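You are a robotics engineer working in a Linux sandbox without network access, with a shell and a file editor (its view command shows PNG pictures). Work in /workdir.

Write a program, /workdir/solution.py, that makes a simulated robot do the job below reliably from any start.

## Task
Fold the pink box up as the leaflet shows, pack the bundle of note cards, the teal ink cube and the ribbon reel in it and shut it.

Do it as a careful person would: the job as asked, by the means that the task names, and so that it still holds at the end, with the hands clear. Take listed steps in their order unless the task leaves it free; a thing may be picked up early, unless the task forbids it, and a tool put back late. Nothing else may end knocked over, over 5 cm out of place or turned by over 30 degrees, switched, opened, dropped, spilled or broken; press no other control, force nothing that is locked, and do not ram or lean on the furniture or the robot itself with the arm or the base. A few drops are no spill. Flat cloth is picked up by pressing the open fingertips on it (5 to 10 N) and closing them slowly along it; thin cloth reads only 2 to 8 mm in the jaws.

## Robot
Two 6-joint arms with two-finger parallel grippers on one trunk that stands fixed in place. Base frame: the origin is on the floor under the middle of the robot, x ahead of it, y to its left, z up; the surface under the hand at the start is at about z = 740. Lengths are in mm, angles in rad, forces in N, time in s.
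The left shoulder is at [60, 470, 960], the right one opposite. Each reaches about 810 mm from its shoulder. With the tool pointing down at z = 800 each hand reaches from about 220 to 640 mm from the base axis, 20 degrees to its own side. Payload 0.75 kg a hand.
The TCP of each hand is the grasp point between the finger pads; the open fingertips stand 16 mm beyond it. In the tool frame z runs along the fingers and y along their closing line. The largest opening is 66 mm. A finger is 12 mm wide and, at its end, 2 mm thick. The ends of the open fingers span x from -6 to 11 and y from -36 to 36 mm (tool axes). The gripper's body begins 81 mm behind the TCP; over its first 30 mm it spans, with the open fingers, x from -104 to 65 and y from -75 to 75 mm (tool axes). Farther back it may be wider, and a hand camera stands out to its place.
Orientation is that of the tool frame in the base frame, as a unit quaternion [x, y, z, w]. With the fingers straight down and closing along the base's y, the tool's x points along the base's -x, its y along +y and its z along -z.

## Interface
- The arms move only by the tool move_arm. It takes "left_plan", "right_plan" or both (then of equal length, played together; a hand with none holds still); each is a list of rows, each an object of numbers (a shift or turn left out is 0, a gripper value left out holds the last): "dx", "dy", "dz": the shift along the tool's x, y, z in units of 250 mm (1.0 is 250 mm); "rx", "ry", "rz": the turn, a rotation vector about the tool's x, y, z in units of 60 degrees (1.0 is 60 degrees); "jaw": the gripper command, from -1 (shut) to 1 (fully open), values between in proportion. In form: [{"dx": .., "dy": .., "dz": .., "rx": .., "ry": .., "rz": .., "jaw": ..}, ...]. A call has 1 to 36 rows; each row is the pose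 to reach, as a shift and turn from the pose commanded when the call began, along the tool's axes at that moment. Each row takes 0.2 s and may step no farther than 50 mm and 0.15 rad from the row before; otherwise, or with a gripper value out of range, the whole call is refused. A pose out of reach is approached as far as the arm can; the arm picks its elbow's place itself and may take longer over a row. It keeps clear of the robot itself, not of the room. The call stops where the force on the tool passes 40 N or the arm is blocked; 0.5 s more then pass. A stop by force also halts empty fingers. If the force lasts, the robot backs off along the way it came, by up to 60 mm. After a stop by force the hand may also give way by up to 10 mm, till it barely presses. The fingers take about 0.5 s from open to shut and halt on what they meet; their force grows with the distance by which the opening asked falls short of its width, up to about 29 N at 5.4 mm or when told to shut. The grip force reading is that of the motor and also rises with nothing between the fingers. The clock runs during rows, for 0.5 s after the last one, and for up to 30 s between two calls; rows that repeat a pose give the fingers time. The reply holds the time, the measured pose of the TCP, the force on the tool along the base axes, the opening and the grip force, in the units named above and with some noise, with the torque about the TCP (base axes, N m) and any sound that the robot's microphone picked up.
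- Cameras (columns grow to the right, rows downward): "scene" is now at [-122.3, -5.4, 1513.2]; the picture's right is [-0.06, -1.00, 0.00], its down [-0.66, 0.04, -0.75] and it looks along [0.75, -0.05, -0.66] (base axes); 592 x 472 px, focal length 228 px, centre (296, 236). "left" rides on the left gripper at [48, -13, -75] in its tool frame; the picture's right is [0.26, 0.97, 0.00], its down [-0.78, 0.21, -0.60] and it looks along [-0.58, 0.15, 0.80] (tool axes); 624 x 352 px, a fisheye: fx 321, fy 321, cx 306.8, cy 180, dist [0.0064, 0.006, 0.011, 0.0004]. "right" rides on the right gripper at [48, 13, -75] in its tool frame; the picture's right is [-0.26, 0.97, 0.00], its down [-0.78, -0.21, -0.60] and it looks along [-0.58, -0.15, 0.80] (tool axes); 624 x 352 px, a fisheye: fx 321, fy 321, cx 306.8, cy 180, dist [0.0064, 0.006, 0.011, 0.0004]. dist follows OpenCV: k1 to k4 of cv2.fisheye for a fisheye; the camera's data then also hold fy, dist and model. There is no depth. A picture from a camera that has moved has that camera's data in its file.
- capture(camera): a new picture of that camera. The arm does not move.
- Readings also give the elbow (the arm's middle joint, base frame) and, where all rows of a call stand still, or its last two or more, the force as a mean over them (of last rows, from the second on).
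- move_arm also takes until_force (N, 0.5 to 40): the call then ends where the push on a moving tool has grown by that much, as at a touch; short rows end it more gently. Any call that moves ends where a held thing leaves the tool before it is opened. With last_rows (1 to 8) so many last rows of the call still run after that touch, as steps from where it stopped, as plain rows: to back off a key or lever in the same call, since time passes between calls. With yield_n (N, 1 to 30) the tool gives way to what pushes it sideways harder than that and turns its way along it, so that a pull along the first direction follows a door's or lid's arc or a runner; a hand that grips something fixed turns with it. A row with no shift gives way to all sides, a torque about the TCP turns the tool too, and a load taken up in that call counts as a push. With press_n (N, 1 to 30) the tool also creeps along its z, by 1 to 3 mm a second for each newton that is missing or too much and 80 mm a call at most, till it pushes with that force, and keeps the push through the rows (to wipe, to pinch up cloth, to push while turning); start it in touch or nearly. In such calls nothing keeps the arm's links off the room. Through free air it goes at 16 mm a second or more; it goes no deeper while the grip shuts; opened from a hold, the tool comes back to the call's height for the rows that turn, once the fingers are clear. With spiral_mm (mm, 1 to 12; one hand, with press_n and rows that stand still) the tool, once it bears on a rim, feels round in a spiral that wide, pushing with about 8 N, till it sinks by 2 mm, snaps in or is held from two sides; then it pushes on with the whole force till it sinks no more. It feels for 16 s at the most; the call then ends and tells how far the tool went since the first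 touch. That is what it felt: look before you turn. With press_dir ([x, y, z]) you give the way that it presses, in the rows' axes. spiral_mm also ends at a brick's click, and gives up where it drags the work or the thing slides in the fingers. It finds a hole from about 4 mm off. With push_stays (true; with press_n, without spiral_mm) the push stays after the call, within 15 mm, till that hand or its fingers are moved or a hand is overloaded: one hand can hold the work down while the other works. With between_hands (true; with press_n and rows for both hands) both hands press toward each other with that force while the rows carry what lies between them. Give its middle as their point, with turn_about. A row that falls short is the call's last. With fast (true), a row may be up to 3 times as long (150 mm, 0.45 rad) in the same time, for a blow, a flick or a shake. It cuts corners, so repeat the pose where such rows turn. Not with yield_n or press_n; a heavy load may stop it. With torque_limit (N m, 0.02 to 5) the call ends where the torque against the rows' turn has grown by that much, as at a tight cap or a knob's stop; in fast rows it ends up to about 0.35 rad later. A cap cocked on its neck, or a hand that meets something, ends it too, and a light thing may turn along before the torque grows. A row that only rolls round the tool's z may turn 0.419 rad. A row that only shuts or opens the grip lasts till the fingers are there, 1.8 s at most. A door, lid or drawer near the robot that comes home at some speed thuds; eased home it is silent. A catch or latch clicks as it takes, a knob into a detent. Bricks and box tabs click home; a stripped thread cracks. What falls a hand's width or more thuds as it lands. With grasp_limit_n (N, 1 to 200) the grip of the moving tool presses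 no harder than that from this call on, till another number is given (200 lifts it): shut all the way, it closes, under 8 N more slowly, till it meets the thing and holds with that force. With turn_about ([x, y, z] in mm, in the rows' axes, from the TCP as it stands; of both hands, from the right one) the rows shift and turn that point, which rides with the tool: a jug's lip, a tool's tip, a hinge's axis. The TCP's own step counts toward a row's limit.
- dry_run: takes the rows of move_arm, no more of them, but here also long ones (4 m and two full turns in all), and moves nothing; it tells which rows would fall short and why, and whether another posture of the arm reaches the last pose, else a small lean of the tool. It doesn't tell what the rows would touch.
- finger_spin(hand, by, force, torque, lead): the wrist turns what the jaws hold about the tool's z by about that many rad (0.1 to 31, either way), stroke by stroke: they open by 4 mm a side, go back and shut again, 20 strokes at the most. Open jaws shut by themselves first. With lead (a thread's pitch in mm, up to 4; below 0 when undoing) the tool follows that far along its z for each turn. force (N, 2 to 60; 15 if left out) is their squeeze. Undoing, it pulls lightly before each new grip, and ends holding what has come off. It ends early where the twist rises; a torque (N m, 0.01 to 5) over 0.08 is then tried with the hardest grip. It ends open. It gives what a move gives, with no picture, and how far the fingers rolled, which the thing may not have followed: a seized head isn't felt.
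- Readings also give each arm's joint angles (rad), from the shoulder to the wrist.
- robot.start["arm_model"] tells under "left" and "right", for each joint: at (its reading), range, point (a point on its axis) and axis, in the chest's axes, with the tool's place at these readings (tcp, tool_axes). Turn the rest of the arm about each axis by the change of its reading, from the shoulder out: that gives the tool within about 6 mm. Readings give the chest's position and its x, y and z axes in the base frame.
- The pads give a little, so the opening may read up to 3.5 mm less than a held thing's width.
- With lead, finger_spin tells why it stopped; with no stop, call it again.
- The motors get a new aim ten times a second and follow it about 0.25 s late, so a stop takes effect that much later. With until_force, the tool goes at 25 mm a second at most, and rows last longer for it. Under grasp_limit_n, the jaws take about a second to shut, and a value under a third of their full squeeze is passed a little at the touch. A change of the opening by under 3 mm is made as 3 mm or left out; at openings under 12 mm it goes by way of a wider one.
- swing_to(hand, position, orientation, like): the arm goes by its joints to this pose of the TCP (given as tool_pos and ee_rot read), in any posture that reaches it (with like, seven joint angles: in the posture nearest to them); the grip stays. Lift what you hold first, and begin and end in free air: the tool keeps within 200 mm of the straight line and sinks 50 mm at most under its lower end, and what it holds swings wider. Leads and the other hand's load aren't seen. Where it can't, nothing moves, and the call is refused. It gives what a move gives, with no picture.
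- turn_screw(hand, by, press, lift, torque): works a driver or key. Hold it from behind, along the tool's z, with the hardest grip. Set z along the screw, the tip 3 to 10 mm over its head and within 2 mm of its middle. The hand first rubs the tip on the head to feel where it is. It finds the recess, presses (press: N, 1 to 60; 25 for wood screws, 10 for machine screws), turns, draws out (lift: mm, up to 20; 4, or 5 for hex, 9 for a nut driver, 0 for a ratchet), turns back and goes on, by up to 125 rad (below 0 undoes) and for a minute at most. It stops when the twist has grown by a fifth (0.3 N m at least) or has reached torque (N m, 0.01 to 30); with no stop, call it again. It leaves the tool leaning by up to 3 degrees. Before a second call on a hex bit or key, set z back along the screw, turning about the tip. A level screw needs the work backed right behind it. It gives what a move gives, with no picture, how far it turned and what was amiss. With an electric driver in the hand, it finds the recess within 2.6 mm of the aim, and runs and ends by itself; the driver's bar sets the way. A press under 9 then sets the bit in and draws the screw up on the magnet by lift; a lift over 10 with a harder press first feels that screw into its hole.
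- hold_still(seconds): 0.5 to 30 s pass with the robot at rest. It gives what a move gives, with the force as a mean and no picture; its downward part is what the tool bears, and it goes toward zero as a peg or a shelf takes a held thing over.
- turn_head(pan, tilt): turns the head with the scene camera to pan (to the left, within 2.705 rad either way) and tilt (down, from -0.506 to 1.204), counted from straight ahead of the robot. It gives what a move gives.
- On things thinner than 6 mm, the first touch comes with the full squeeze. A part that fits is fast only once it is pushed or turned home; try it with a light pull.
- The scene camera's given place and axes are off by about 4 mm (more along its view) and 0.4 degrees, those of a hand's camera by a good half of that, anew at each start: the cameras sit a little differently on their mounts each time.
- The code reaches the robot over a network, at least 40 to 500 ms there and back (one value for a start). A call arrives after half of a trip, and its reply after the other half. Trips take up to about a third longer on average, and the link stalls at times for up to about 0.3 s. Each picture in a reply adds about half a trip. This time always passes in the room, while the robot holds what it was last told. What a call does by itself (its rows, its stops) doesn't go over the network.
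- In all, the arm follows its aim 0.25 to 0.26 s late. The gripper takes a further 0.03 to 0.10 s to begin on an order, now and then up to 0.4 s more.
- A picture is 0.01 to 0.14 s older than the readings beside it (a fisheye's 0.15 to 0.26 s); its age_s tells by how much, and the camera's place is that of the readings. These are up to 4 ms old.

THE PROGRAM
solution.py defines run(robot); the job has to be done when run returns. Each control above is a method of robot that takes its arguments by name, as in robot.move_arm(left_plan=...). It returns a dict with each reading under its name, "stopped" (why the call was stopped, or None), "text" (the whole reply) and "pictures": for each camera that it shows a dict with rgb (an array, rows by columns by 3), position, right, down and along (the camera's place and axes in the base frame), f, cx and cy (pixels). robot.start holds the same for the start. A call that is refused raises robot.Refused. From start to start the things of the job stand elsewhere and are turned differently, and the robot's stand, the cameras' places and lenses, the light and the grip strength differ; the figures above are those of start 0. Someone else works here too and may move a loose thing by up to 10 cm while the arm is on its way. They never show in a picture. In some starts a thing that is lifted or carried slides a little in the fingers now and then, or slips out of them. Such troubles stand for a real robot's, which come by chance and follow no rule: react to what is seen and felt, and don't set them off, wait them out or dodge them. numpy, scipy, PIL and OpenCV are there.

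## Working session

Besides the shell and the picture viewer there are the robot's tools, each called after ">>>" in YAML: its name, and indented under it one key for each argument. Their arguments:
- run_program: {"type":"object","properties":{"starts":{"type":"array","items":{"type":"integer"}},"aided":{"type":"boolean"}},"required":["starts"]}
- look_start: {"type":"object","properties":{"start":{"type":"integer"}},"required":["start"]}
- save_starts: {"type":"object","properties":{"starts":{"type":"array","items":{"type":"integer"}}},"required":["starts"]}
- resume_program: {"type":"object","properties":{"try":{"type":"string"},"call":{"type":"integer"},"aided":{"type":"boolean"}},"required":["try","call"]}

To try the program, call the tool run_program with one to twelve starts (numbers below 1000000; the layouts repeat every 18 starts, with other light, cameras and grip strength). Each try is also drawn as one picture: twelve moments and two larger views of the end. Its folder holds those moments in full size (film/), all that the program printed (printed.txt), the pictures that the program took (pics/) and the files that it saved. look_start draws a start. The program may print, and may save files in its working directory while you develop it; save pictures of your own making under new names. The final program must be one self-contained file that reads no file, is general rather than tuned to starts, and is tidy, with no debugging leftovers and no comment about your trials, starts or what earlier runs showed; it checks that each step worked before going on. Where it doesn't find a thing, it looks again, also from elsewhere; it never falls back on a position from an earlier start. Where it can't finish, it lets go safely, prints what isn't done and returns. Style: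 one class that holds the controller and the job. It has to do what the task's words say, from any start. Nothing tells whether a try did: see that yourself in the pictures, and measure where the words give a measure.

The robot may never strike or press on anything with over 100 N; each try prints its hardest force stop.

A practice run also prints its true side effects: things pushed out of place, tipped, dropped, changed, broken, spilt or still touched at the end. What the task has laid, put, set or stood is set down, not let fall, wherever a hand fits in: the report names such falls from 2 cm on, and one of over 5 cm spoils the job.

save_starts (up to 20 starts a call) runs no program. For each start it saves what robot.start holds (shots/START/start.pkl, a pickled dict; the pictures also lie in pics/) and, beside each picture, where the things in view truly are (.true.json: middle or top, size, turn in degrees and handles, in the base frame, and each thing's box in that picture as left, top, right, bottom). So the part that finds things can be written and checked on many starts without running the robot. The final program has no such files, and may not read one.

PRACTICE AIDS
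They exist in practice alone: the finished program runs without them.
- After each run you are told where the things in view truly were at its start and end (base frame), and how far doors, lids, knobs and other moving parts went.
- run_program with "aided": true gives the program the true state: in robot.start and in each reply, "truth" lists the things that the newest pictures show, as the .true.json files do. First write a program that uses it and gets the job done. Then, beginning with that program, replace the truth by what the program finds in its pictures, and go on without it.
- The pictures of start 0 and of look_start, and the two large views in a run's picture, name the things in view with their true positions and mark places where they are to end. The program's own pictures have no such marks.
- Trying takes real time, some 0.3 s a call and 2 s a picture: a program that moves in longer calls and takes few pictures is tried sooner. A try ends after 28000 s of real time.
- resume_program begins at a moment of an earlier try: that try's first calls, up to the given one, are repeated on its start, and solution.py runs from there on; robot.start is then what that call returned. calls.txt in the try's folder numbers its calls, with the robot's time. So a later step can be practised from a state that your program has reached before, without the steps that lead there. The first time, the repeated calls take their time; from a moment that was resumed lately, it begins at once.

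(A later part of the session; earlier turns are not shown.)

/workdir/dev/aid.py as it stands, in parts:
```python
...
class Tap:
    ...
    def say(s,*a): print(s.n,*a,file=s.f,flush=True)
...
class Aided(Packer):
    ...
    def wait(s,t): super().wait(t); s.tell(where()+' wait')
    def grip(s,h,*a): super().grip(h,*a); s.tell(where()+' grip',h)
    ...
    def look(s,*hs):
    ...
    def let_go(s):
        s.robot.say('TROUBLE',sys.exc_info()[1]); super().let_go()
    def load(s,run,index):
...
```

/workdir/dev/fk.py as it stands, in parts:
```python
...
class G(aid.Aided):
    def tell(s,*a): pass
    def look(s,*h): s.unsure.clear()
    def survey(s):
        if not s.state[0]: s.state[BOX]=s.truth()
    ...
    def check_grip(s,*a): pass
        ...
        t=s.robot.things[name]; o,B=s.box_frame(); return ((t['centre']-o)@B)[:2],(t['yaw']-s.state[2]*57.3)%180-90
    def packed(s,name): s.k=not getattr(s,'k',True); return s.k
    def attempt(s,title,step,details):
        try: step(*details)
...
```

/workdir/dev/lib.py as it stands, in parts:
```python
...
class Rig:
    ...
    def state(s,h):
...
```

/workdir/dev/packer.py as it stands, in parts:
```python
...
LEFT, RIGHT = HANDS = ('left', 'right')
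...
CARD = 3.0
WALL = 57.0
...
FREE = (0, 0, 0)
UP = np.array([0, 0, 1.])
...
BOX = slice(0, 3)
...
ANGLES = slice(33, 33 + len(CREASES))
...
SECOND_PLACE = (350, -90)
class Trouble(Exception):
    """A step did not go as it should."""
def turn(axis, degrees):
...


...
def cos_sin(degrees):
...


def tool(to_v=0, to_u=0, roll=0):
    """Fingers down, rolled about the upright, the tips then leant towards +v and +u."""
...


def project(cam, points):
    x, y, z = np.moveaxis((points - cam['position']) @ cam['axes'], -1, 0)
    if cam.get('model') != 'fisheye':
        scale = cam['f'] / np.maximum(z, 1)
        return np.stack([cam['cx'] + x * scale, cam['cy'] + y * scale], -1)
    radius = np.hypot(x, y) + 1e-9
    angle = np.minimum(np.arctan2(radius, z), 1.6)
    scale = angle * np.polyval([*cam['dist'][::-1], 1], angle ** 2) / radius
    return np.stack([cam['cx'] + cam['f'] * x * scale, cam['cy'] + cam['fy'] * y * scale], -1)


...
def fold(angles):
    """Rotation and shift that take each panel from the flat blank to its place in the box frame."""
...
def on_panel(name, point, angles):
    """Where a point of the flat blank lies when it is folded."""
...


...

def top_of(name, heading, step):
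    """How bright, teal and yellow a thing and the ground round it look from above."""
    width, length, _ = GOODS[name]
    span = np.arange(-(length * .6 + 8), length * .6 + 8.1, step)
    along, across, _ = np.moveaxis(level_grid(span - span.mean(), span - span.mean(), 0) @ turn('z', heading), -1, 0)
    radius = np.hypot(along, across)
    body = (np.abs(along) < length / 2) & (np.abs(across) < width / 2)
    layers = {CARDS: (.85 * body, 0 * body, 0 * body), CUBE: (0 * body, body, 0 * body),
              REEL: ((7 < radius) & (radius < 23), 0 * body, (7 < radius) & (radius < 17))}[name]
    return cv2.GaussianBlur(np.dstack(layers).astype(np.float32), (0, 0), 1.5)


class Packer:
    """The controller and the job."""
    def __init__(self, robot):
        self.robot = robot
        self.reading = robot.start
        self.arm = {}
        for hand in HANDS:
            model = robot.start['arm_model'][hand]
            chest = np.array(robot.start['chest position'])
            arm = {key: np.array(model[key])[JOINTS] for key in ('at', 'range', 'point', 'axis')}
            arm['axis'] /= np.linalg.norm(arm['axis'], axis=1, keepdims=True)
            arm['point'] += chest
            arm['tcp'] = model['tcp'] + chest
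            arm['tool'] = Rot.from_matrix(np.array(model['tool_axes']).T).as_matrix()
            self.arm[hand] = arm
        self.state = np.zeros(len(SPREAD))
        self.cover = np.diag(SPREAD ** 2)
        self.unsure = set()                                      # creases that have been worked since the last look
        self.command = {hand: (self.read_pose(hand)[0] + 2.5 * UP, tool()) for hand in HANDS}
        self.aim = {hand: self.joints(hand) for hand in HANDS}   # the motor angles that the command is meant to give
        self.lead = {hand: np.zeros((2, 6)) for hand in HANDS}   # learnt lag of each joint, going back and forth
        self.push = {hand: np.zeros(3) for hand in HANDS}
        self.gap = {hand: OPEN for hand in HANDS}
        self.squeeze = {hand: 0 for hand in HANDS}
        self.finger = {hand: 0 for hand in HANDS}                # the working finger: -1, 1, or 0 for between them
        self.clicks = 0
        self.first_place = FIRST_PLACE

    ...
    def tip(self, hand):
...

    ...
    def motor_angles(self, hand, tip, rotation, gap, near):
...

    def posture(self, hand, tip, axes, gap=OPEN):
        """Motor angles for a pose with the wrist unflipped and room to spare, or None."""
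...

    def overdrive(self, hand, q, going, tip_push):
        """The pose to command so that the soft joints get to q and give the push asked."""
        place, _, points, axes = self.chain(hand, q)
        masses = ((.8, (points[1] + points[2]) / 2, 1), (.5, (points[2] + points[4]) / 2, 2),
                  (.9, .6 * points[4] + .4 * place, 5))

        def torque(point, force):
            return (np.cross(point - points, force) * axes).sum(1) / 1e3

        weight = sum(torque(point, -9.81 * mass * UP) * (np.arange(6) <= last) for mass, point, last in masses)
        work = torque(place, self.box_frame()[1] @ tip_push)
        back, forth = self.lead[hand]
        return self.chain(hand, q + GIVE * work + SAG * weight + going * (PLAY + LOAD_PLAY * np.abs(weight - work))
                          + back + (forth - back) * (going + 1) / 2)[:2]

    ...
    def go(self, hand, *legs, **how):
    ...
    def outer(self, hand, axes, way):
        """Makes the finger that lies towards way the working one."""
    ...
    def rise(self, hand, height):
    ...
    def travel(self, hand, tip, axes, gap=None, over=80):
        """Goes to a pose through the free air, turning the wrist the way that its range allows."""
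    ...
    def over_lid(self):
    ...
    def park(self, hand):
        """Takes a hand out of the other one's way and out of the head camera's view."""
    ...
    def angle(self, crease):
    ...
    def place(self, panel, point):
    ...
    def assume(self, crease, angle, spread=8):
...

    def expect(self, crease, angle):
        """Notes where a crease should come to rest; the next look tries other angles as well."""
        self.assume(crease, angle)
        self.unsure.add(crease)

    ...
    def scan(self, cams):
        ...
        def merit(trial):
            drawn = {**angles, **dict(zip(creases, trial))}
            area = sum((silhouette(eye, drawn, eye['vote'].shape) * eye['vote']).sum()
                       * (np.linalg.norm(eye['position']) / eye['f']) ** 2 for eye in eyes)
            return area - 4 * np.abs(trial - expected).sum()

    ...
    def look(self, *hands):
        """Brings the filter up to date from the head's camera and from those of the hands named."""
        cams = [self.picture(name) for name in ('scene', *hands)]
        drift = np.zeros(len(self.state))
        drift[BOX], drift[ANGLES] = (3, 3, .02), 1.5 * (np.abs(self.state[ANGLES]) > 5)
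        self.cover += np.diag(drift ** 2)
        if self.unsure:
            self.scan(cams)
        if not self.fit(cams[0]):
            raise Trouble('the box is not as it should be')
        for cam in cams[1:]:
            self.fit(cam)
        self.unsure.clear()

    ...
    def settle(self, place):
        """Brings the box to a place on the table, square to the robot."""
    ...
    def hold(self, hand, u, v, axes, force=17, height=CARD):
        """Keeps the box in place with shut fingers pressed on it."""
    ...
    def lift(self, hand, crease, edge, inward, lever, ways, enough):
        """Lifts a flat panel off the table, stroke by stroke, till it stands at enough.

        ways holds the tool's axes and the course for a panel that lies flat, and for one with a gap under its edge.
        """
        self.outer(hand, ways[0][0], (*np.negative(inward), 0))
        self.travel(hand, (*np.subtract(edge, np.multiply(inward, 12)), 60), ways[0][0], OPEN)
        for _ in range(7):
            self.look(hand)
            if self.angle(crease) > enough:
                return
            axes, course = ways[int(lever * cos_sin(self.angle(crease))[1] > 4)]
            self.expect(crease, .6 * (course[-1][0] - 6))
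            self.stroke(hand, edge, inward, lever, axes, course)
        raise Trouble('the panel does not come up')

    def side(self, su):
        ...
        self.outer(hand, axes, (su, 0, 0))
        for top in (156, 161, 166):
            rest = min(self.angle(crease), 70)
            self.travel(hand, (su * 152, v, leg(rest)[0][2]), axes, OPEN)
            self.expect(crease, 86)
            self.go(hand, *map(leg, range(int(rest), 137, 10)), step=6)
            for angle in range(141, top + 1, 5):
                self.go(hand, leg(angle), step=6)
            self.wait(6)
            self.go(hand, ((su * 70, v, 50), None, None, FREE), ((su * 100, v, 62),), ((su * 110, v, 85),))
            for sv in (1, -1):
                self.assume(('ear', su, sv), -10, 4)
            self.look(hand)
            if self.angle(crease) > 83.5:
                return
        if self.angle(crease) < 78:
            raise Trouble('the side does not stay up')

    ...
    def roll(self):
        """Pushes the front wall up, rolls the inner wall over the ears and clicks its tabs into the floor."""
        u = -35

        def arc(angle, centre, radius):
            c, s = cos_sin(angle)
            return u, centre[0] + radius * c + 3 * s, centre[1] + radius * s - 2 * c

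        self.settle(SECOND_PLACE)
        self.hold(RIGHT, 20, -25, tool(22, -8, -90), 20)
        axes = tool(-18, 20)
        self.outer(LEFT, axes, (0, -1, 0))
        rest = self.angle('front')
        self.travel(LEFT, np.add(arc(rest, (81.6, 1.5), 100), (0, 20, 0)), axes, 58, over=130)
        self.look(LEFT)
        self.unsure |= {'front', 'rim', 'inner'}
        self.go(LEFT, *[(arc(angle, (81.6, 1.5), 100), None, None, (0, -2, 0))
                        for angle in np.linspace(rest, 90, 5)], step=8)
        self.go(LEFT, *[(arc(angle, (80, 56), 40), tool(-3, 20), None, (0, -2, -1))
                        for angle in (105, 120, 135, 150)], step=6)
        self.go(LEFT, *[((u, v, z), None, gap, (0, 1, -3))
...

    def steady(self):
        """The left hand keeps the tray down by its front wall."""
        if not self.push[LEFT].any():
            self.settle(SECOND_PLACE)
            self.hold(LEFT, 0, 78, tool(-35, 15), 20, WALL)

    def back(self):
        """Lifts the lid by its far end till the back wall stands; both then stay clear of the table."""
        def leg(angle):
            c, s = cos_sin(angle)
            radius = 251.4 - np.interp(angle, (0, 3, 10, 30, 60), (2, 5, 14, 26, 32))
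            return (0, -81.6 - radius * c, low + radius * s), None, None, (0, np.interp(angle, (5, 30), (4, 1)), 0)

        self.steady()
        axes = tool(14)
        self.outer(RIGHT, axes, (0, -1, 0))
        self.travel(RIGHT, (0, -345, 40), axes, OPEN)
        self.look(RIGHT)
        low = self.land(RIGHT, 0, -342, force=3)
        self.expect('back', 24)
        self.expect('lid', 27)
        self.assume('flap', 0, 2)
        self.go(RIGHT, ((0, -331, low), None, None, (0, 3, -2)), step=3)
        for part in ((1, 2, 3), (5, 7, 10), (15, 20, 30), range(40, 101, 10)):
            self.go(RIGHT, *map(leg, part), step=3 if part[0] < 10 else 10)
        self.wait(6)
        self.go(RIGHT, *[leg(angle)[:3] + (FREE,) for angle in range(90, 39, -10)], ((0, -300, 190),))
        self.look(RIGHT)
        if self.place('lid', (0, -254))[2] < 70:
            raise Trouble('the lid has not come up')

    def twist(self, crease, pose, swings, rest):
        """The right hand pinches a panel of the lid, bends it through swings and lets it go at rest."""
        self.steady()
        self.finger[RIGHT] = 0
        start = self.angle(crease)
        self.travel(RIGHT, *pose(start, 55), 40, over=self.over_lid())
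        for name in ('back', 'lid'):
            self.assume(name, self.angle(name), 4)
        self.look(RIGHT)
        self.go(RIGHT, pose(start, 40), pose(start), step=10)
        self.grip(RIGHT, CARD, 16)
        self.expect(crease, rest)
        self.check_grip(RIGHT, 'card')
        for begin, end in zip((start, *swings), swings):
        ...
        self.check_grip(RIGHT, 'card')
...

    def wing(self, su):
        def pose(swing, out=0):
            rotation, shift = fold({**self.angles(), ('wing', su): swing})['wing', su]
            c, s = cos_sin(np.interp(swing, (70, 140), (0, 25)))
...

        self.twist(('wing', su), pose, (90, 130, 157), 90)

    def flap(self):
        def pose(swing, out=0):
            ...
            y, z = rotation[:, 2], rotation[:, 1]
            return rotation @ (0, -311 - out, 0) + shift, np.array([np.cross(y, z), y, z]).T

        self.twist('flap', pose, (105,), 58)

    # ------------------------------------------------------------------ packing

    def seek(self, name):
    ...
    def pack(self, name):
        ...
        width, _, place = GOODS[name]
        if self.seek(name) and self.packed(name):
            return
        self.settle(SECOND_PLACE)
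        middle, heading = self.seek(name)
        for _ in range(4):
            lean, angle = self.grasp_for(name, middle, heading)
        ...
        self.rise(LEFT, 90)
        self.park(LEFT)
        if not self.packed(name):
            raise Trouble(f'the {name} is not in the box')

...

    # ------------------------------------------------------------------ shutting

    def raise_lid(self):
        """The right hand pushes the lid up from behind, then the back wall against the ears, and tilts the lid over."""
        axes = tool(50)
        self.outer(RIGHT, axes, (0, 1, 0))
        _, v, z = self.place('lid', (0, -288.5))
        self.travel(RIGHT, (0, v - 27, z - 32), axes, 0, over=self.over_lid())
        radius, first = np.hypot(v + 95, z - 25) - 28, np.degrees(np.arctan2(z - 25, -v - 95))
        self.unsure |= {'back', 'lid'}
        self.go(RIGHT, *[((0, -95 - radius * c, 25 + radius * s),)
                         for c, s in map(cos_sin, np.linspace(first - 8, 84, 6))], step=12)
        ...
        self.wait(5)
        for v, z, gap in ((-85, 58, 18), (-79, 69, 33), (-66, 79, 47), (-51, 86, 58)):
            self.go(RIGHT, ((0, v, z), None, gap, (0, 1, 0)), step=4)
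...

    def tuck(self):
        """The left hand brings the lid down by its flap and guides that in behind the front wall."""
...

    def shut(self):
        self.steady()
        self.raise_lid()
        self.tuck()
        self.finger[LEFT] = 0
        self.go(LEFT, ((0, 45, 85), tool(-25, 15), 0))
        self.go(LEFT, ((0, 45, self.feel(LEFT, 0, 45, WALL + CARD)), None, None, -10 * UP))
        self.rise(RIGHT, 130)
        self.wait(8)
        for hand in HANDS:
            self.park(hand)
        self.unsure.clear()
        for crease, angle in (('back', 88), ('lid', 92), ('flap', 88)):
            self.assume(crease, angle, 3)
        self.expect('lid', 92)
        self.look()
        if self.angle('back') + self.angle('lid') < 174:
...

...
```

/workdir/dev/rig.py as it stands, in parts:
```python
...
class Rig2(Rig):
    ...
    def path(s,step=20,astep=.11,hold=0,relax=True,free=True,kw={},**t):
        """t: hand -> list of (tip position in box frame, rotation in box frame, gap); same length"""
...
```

```bash
cd /workdir && awk '$1>=343 && $1<=377' runs/078_start5/log.txt | grep -v -E "LOOK|park|hold" | sed 's/  */ /g' | cut -c1-130; awk '$1>=505' runs/078_start5/log.txt | grep -v -E "LOOK|park|hold" | sed 's/  */ /g' | cut -c1-130;  awk '$1>=430 && $1<=445' runs/078_start5/log.txt | sed 's/  */ /g' | cut -c1-130
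```

```text
344 back>land>feel:451 | r -2 -339 10 e -2 3 -0 F -3 -1 -2 g65.6 | 354 -94 0 t1 
345 back>land>feel:454 | r 1 -340 1 e 1 2 3 F -3 -4 23 g65.6 | 354 -93 0 t2 
345 LAND 0.5
346 >back:926 | r 0 -332 1 e 0 -1 0 F -3 -7 -6 g66.0 | 354 -93 0 t1 
347 >back:928 | r -1 -329 13 e -1 -1 -1 F -1 -10 -10 g66.0 | 354 -91 0 l=2
348 >back:928 | r 2 -323 42 e 2 -8 -0 F -2 -17 -8 g66.0 | 355 -89 0 lf=4 l=10
349 >back:928 | r -1 -276 115 e -1 1 1 F 0 -0 -10 g65.6 | 355 -89 0 bw=0 lf=12 l=0
350 >back:928 | r 0 -43 217 e 0 1 0 F -9 -11 -3 g65.6 | 355 -89 0 
351 >back:929 wait | 355 -89 0 
352 >back:930 | r -1 -299 189 e -1 1 -1 F 4 0 -0 g65.6 | 355 -89 0 
354 TROUBLE the lid has not come up
355 let_go>rise:423 | l -3 79 113 e -0 1 3 F -3 6 -3 g0.0 | 355 -89 0 iw=99
356 let_go>rise:423 | r 0 -304 189 e 0 1 -0 F 4 1 0 g65.6 | 355 -89 0 
359 SURVEY s398/406 err [-2.2 -0.3 -0.7] lfe=84/90 wt=86/80 lf=2/12
363 LAND -0.7
365 back>travel:437 | r 1 -343 39 e 1 2 -1 F 2 -1 -1 g65.6 | 355 -89 0 t1 bw=1
368 back>land>feel:451 | r -1 -339 10 e -1 3 -0 F 0 -0 -2 g65.6 | 355 -89 0 t1 
369 back>land>feel:454 | r 0 -340 1 e 0 2 2 F -6 -2 19 g65.3 | 355 -89 0 t1 
369 LAND 0.4
370 >back:926 | r 0 -330 2 e 0 1 1 F 0 -5 -4 g66.0 | 355 -88 0 t1 
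371 >back:928 | r -1 -327 13 e -1 0 -1 F -3 -6 -9 g66.0 | 355 -87 0 lf=19
372 >back:928 | r 1 -318 43 e 1 -2 1 F 1 -6 -9 g66.0 | 355 -86 0 lf=32 l=6
373 >back:928 | r 0 -279 114 e 0 -3 0 F 1 -3 -9 g66.0 | 355 -86 0 bw=14 lf=34 l=16
374 >back:928 | r 3 -46 218 e 3 -2 1 F -9 -13 -5 g65.6 | 355 -86 0 bw=60 lf=23 l=46
375 >back:929 wait | 355 -86 0 
376 >back:930 | r -1 -301 189 e -1 -1 -1 F -3 1 -3 g65.6 | 355 -86 0 bw=26 lf=19 l=22
505 shut>raise_lid>travel:437 | r -1 -280 79 e -1 2 -0 F 2 -2 -3 g0.0 | 357 -85 2 t1 bw=19
506 shut>raise_lid:1051 | r 1 -112 177 e 1 -1 -1 F 2 -2 -1 g0.0 | 357 -85 2 t1 bw=53 l=39
507 shut>raise_lid:1053 | r 0 -109 47 e 0 -1 5 F -5 -6 4 g0.0 | 357 -84 2 bw=61 l=25
508 shut>raise_lid:1054 | r 1 -84 42 e 1 2 -0 F -8 -8 6 g0.0 | 358 -82 3 rbe=90 bw=88 lbe=90
509 shut>raise_lid:1055 wait | 358 -82 3 
510 shut>raise_lid:1057 | r -0 -83 58 e -0 2 0 F 9 4 -11 g17.7 | 358 -82 3 
511 shut>raise_lid:1057 | r -1 -78 68 e -1 1 -1 F 1 -1 -10 g33.3 | 358 -82 3 l=27
512 shut>raise_lid:1057 | r 2 -65 79 e 2 1 0 F -2 -4 -6 g46.2 | 358 -82 3 bw=90 l=33
513 shut>raise_lid:1057 | r 3 -49 86 e 3 2 0 F -6 -5 -2 g58.5 | 358 -82 3 l=45
514 shut>raise_lid:1058 | r 3 -38 88 e 3 1 1 F -1 -5 -7 g66.0 | 358 -82 3 l=52
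515 shut>tuck:1066 | l 0 121 201 e 0 1 1 F -3 7 -4 g66.0 | 357 -78 3 l=49
518 shut>tuck:1073 | l -0 38 182 e -0 -0 3 F -0 1 0 g66.0 | 358 -76 3 
519 shut>tuck:1075 | l -1 53 159 e -1 -1 -1 F -2 3 -2 g66.0 | 358 -75 3 l=46
520 shut>tuck:1075 | l -1 66 140 e -1 -2 1 F 1 -3 -0 g66.0 | 358 -75 3 lf=60 l=54
521 shut>tuck:1075 | l -0 73 118 e -0 -1 2 F 4 -8 3 g66.0 | 359 -77 3 lf=63 l=62
522 shut>tuck:1075 | l 0 75 99 e 0 2 -1 F -5 11 -1 g66.0 | 360 -81 2 lf=66 l=70
523 shut>tuck:1075 | l 1 71 91 e 1 2 -0 F -1 4 0 g66.0 | 360 -81 2 bw=89 lf=80 l=72
524 shut>tuck:1075 | l 2 67 87 e 2 2 0 F -4 12 -0 g66.0 | 361 -81 2 lf=93 l=73
525 shut>tuck:1077 | l 2 68 70 e 2 2 -2 F 5 -10 1 g66.0 | 361 -81 2 lf=97 l=80
526 shut>tuck:1077 | l 2 69 62 e 2 3 1 F -6 15 0 g66.0 | 361 -81 2 bw=88 lf=94 l=83
527 shut>tuck:1078 | l -2 79 83 e -2 -1 -2 F 1 -0 -4 g66.0 | 360 -79 2 lf=92 l=84
528 >shut:1085 | l -1 43 85 e -1 -2 0 F 4 -10 -2 g0.0 | 360 -79 2 
529 shut>feel:451 | l -1 43 74 e -1 -2 4 F -2 3 -0 g0.0 | 360 -79 2 l=86
530 shut>feel:454 | l -1 46 56 e -1 1 -4 F 1 -1 6 g0.0 | 360 -79 2 lf=87 l=93
531 shut>feel:454 | l -0 45 53 e -0 -0 -0 F 2 -2 8 g0.0 | 361 -79 2 wt=83 lf=85
532 shut>feel:454 | l -0 45 52 e -0 0 2 F -6 12 11 g0.0 | 361 -79 2 l=95
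533 >shut:1086 | l -0 45 52 e -0 0 0 F 2 -4 2 g0.0 | 361 -79 2 
534 shut>rise:423 | r 1 -41 130 e -1 1 -0 F 0 0 -3 g66.0 | 360 -79 2 
535 >shut:1088 wait | 360 -79 2 
540 --- END 17 True t=1242 iw=97 wt=83 rs=90 rfe=90 fw=90 rbe=90 lfe=90 bw=88 lf=84 rlw=89 l=95 llw=90 ls=90 lbe=90
430 SPOT bundle of note cards left 0.51 [116.5 244.6] 2 true [111.2 245.8 17. ] 3 t0
431 >pack:1019 | l 115 242 42 e -1 -2 2 F -2 2 -2 g66.0 | 357 -85 2 
432 pack>feel:451 | l 115 243 21 e -1 -2 2 F 2 -3 -0 g66.0 | 357 -85 2 
433 pack>feel:454 | l 116 242 9 e -1 -2 1 F -13 10 10 g66.0 | 357 -85 2 
434 pack>feel:454 | l 116 242 9 e -0 -2 3 F -7 5 11 g66.0 | 357 -85 2 
435 >pack:1023 | l 116 242 13 e -1 -3 2 F 2 -1 -0 g66.0 | 357 -85 2 
436 >pack:1025 grip | l 116 241 13 e -0 -3 2 F 3 -3 0 g51.0 | 357 -85 2 
437 pack>travel>rise:423 | l 115 241 77 e -1 -1 0 F 1 -1 -2 g51.0 | 357 -85 2 
438 pack>travel:437 | l 32 14 75 e 1 2 -2 F 9 -15 -1 g51.0 | 357 -85 2 
439 pack>feel:451 | l 32 12 18 e 1 0 2 F -3 4 -2 g51.0 | 357 -85 2 
440 pack>feel:454 | l 31 12 8 e -0 -0 2 F -14 23 10 g51.0 | 357 -86 2 
441 >pack:1030 | l 31 12 9 e 0 -0 2 F -8 14 -1 g51.0 | 357 -86 2 
442 >pack:1031 grip | l 32 11 9 e 1 -1 3 F -8 11 -0 g60.2 | 357 -86 2 
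443 pack>rise:423 | l 33 11 93 e 2 -1 3 F 12 -18 2 g60.2 | 357 -86 2 
444 pack>park>travel>rise:423 | l 34 11 112 e 1 0 2 F 4 -6 2 g60.2 | 357 -86 2 
445 pack>park>travel:437 | l -45 490 208 e -2 3 -2 F -6 3 -1 g60.2 | 357 -86 2 
```

```bash
cd /workdir && python3 - <<'E'
s=open('dev/packer.py').read()
def rep(a,b):
    global s
    assert s.count(a)==1,(s.count(a),a); s=s.replace(a,b)
def between(a,b,new):
    global s
    i=s.index(a); j=s.index(b,i); s=s[:i]+new+s[j:]
rep("""        drift = np.zeros(len(self.state))
        drift[BOX], drift[ANGLES] = (3, 3, .02), 1.5 * (np.abs(self.state[ANGLES]) > 5)
        self.cover += np.diag(drift ** 2)
""","""        self.cover[BOX, BOX] += np.diag([3, 3, .02]) ** 2
""")
rep("return area - 4 * np.abs(trial - expected).sum()","return area - 4 * np.abs(trial - expected).sum() - 400 * (trial != expected).any()")
rep("""    def expect(self, crease, angle):""","""    def loosen(self, spread, *creases):
        for crease in creases:
            self.assume(crease, self.angle(crease), spread)

    def expect(self, crease, angle):""")
rep("""            self.wait(6)
            self.go(hand, ((su * 70, v, 50),""","""            self.wait(6)
            u, _, z = self.tip(hand)
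            rest = spring_back(np.degrees(np.arctan2(z - CARD / 2, su * u - 91.5)) + 1)
            self.go(hand, ((su * 70, v, 50),""")
rep("""            if self.angle(crease) > 83.5:
                return
""","""            if abs(self.angle(crease) - rest) < 15:
                self.assume(crease, rest, 1.5)
            if self.angle(crease) > 84.5:
                return
""")
rep("self.expect(crease, .6 * (course[-1][0] - 6))","self.expect(crease, spring_back(course[-1][0]))")
rep("""def project(cam, points):""","""def spring_back(angle):
    \"\"\"Where a crease comes to rest after it has been held at angle for some seconds.\"\"\"
    return .62 * (angle - 6)


def project(cam, points):""")
between("    def steady(self):","    def twist(",'''    def clamp(self):
        """The left hand holds the tray by its front wall."""
        if not self.squeeze[LEFT]:
            self.settle(SECOND_PLACE)
            self.park(RIGHT)
            self.finger[LEFT] = 0
            self.travel(LEFT, (-35, 78, 80), tool(0, 20), 36)
            self.look(LEFT)
            self.go(LEFT, ((-35, 78, 35),), step=10)
            self.grip(LEFT, 9, 20)
            self.check_grip(LEFT, 'front wall', 5)
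            self.tip_tray(0)

    def tip_tray(self, angle):
        tilt = turn('x', -angle)
        self.go(LEFT, ((-35, 83, 0) + tilt @ (0, -5, 35), tilt @ tool(0, 20), None, -4 * UP), step=3)

    def upright(self):
        """The right hand's shut fingers, from under the lid, push it up and then the back wall against the ears."""
        _, v, z = self.tip(RIGHT)
        arc = np.linspace((np.hypot(v + 95, z - 25), np.degrees(np.arctan2(z - 25, -v - 95))), (152, 84), 8)
        self.go(RIGHT, *[((0, -95, 25) + turn('x', -angle) @ (0, -radius, 0), tool(50)) for radius, angle in arc],
                step=12)
        self.go(RIGHT, ((0, -110, 60),), ((0, -108, 42),), step=12)
        self.go(RIGHT, ((0, -86, 42), None, None, (0, 2, 0)), step=5)
        self.wait(5)

    def back(self):
        """Tips the tray, so that the right hand gets under the lid, and folds the back wall up."""
        self.clamp()
        self.outer(RIGHT, tool(55), (0, 1, 0))
        self.travel(RIGHT, (0, -365, 42), tool(55), 0, over=max(80, self.over_lid()))
        self.look()
        self.tip_tray(12)
        self.go(RIGHT, ((0, -295, 42),), step=10)
        self.expect('back', 38)
        self.expect('lid', 22)
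        self.loosen(3, 'flap')
        self.tip_tray(0)
        self.upright()
        self.go(RIGHT, ((0, -200, 42), None, None, FREE), ((0, -330, 70),), ((0, -345, 200),), step=15)
        self.look()
        if self.angle('back') < 15:
            raise Trouble('the back wall has not come up')

''')
rep("""        self.steady()
        self.finger[RIGHT] = 0
""","""        self.clamp()
        self.finger[RIGHT] = 0
""")
rep("""        for name in ('back', 'lid'):
            self.assume(name, self.angle(name), 4)
""","""        self.loosen(4, 'back', 'lid')
""")
rep("""        for name in ('back', 'lid'):
            self.assume(name, self.angle(name), 6)
""","""        self.loosen(8, 'back', 'lid')
""")
rep("""        self.twist('flap', pose, (105,), 58)
""","""        self.twist('flap', pose, (105,), 58)
        self.let_go()
""")
rep("""        if self.seek(name) and self.packed(name):
            return
        self.settle(SECOND_PLACE)
        middle, heading = self.seek(name)
""","""        self.settle(SECOND_PLACE)
        middle, heading = self.seek(name)
        if inside(middle):
            return
""")
between("        self.park(LEFT)\n        if not self.packed(name):","    # ------------------------------------------------------------------ shutting","""        if not inside(self.seek(name)[0]):
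            raise Trouble(f'the {name} is not in the box')

""")
rep("""def top_of(name""","""def inside(middle):
    return abs(middle[0]) < 72 and abs(middle[1]) < 65


def top_of(name""")
between("    def raise_lid(self):","        for v, z, gap in ((-85, 58, 18)",'''    def raise_lid(self):
        """The right hand stands the back wall up and, opening its fingers, tilts the lid over the tray."""
        self.outer(RIGHT, tool(50), (0, 1, 0))
        _, v, z = self.place('lid', (0, -288.5))
        self.travel(RIGHT, (0, v - 27, z - 32), tool(50), 0, over=self.over_lid())
        self.go(RIGHT, ((0, v + 12, z - 38),), step=12)
        self.unsure |= {'back', 'lid'}
        self.upright()
''')
between("    def shut(self):","        for hand in HANDS:\n            self.park(hand)\n        self.unsure.clear()",'''    def shut(self):
        self.settle(SECOND_PLACE)
        self.loosen(3, 'back', 'lid')
        self.hold(LEFT, 0, 78, tool(-35, 15), 20, WALL)
        self.raise_lid()
        self.tuck()
        self.finger[LEFT] = 0
        self.go(LEFT, ((0, 55, 85), tool(-25, 15), 0))
        self.go(LEFT, ((0, 55, WALL + 3),), step=5)
        for force in (2, 6, 10, 14):
            self.go(LEFT, ((0, 55, WALL - 1), None, None, -force * UP), step=2)
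            if self.tip(LEFT)[2] < WALL + .5:
                break
        self.rise(RIGHT, 130)
        self.wait(8)
''')
open('dev/packer.py','w').write(s)
E
python3 - <<'E'
s=open('/workdir/dev/fk.py').read()
s=s.replace("    def packed(s,name): s.k=not getattr(s,'k',True); return s.k\n","    def seek(s,name):\n        s.k=not getattr(s,'k',True); r=super().seek(name); return ((0,0),0) if s.k else r\n")
s=s.replace("def look(s,*h): s.unsure.clear()","def look(s,*h): s.unsure.clear()\n    def let_go(s): Packer.let_go(s)")
open('/workdir/dev/fk.py','w').write(s)
s=open('/workdir/dev/aid.py').read()
s=s.replace("s.robot.say('TROUBLE',sys.exc_info()[1]); super().let_go()","if sys.exc_info()[1]: s.robot.say('TROUBLE',sys.exc_info()[1])\n        super().let_go()")
open('/workdir/dev/aid.py','w').write(s)
E
for n in 10 3; do python3 dev/fk.py $n & done; wait; for n in 0 6; do python3 dev/fk.py $n & done; wait;  for n in 12 15; do python3 dev/fk.py $n & done; wait
```

```text
front>lift>stroke:770 24 finger eye
front>lift>stroke:772 24 finger eye
fake done 356 calls 900 s
front>lift>stroke:770 24 finger eye
front>lift>stroke:772 24 finger eye
fake done 356 calls 894 s
front>lift>stroke:770 24 finger eye
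front>lift>stroke:772 24 finger eye
fake done 356 calls 897 s
front>lift>stroke:770 24 finger eye
front>lift>stroke:772 24 finger eye
fake done 356 calls 896 s
front>lift>stroke:770 24 finger eye
front>lift>stroke:772 24 finger eye
fake done 356 calls 895 s
front>lift>stroke:770 24 finger eye
front>lift>stroke:772 24 finger eye
fake done 355 calls 888 s
fold in a wing [('wing', 995), ('twist', 969), ('travel', 439)] the right hand cannot reach [ 122. -211.  185.]
fold in a wing [('wing', 995), ('twist', 969), ('travel', 439)] the right hand cannot reach [ 122. -211.  185.]
fold in a wing [('wing', 995), ('twist', 969), ('travel', 439)] the right hand cannot reach [ 122. -211.  185.]
fold in a wing [('wing', 995), ('twist', 969), ('travel', 439)] the right hand cannot reach [ 122. -211.  185.]
fold in a wing [('wing', 995), ('twist', 969), ('travel', 439)] the right hand cannot reach [ 122. -211.  185.]
fold in a wing [('wing', 995), ('twist', 969), ('travel', 439)] the right hand cannot reach [ 122. -211.  185.]
```

```bash
cd /workdir && cat > /tmp/t3.py <<'E'
import sys,pickle; sys.path.insert(0,'/workdir/dev')
from packer import *
np.set_printoptions(precision=2,suppress=True)
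class R: start=pickle.load(open('shots/5/start.pkl','rb'))
g=Packer(R()); g.state[BOX]=350,-90,0; print(g.arm[RIGHT]['range'].T)
for su in (1,-1):
 for b,l in ((24,22),(38,22),(45,28)):
  def pose(swing,out=0):
            rotation, shift = fold({'back':b,'lid':l, ('wing', su): swing})['wing', su]
            c, s = cos_sin(np.interp(swing, (70, 140), (0, 25)))
            z, y = rotation @ (-su * s, c, 0), -su * rotation[:, 2]
            return rotation @ (su * 122, -254, 0) + shift - out * z, np.array([np.cross(y, z), y, z]).T
  t,a=pose(0,55); t[2]=max(t[2],on_panel('flap',(0,-333,0),{'back':b,'lid':l})[2]+25)
  print(su,b,l,t,[g.motor_angles(RIGHT,t,a,40,np.array([.5,.6,1,0,1.5,r])) for r in (0,-2,2)])
  q=g.posture(RIGHT,*pose(0,0),3)
  for sw in range(0,161,20):
     if q is None: break
     q=g.motor_angles(RIGHT,*pose(sw),3,q)
  print('   end',q)
E
python3 /tmp/t3.py
```

```text
[[-3.05 -1.82  0.03 -3.05 -1.83 -3.05]
 [ 3.05  1.22  3.11  3.05  2.2   3.05]]
1 24 22 [ 122.   -251.21  190.71] [None, None, array([-0.05,  0.3 ,  1.77,  0.82,  1.25,  2.75])]
   end [ 0.23  0.08  2.4   1.4   0.44 -0.51]
1 38 22 [ 122.   -210.62  230.9 ] [None, None, None]
   end [0.48 0.01 2.25 0.31 0.37 0.67]
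1 45 28 [ 122.   -170.15  253.66] [array([ 0.34,  0.27,  1.42,  0.28,  1.36, -2.84]), array([ 0.34,  0.27,  1.42,  0.28,  1.36, -2.84]), None]
   end None
-1 24 22 [-122.   -251.21  190.71] [array([-0.12, -0.44,  2.62,  0.82,  1.22, -0.52]), array([-0.12, -0.44,  2.62,  0.82,  1.22, -0.52]), array([-0.12, -0.44,  2.62,  0.82,  1.22, -0.52])]
   end [0.19 0.21 2.19 0.68 1.2  2.41]
-1 38 22 [-122.   -210.62  230.9 ] [array([ 0.34, -0.54,  2.42,  0.55,  1.14,  0.14]), array([ 0.34, -0.54,  2.42,  0.55,  1.14,  0.14]), array([ 0.34, -0.54,  2.42,  0.55,  1.14,  0.14])]
   end [0.4  0.15 2.06 0.5  1.25 2.84]
-1 45 28 [-122.   -170.15  253.66] [array([ 0.71, -0.42,  2.19,  0.24,  1.19,  0.64]), array([ 0.71, -0.42,  2.19,  0.24,  1.19,  0.64]), array([ 0.71, -0.42,  2.19,  0.24,  1.19,  0.64])]
   end None
```

```bash
cd /workdir && cat > /tmp/ed.py <<'E'
P='/workdir/dev/packer.py'
s=open(P).read()
def rep(a,b):
    global s
    assert s.count(a)==1,(s.count(a),a); s=s.replace(a,b)
def between(a,b,new):
    global s
    assert s.count(a)==1,(s.count(a),a)
    i=s.index(a); j=s.index(b,i); s=s[:i]+new+s[j:]
def save(): open(P,'w').write(s)
E
cp /tmp/ed.py dev/ed.py; cd dev; python3 - <<'E'
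from ed import *
rep('''    def overdrive(self''','''    def room(self, hand, poses):
        """How near to the end of its range (rad) the wrist comes along poses; negative if they are out of reach."""
        q, least = self.posture(hand, *poses[0], CARD), np.inf
        for tip, axes in poses:
            q = None if q is None else self.motor_angles(hand, tip, axes, CARD, q)
            if q is None:
                return -1
            least = min(least, np.abs(self.arm[hand]['range'][-1] - q[-1]).min())
        return least

    def overdrive(self''')
between("    def twist(","        self.loosen(4, 'back', 'lid')",'''    def twist(self, crease, grasp, swings, rest):
        """The right hand pinches a panel of the lid, bends it through swings and lets it go at rest."""
        def pose(swing, out=0, roll=None):
            tip, axes = grasp(swing)
            return tip - out * axes[:, 2], axes @ turn('z', way_round if roll is None else roll)

        self.clamp()
        self.finger[RIGHT] = 0
        start = self.angle(crease)
        way_round = max((0, 180), key=lambda roll: self.room(RIGHT, [
            pose(start, 130, roll), *[pose(swing, 0, roll) for swing in np.linspace(start, swings[-1], 10)]]))
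        self.travel(RIGHT, *pose(start, 55), 40, over=self.over_lid())
''')
rep("        def pose(swing, out=0):\n            rotation, shift = fold({**self","        def grasp(swing):\n            rotation, shift = fold({**self")
rep("+ shift - out * z, np.array","+ shift, np.array")
rep("self.twist(('wing', su), pose,","self.twist(('wing', su), grasp,")
rep("        def pose(swing, out=0):\n            back, lid","        def grasp(swing):\n            back, lid")
rep("(0, -311 - out, 0)","(0, -311, 0)")
rep("self.twist('flap', pose,","self.twist('flap', grasp,")
save()
E
cd ..; cat >> /tmp/t3.py <<'E'
print()
for su in (1,-1):
 for b,l in ((24,22),(32,22),(38,22),(45,22),(45,28)):
  def pose(swing,out=0):
            rotation, shift = fold({'back':b,'lid':l, ('wing', su): swing})['wing', su]
            c, s = cos_sin(np.interp(swing, (70, 140), (0, 25)))
            z, y = rotation @ (-su * s, c, 0), -su * rotation[:, 2]
            return rotation @ (su * 122, -254, 0) + shift - out * z, np.array([np.cross(y, z), y, z]).T@turn('z',r)
  o=[]
  for r in (0,180): o.append(g.room(RIGHT,[pose(0,130)]+[pose(x) for x in np.linspace(0,157,10)]))
  print(su,b,l,np.array(o))
E
python3 /tmp/t3.py | tail -10; python3 dev/fk.py 10
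```

```text
1 24 22 [ 0.36 -1.  ]
1 32 22 [0.14 0.22]
1 38 22 [-1.    0.74]
1 45 22 [-1.    1.11]
1 45 28 [-1.    1.27]
-1 24 22 [ 0.67 -1.  ]
-1 32 22 [ 0.42 -1.  ]
-1 38 22 [ 0.23 -1.  ]
-1 45 22 [0.04 0.26]
-1 45 28 [-1.   0.5]
front>lift>stroke:780 24 finger eye
front>lift>stroke:782 24 finger eye
fake done 366 calls 923 s
```

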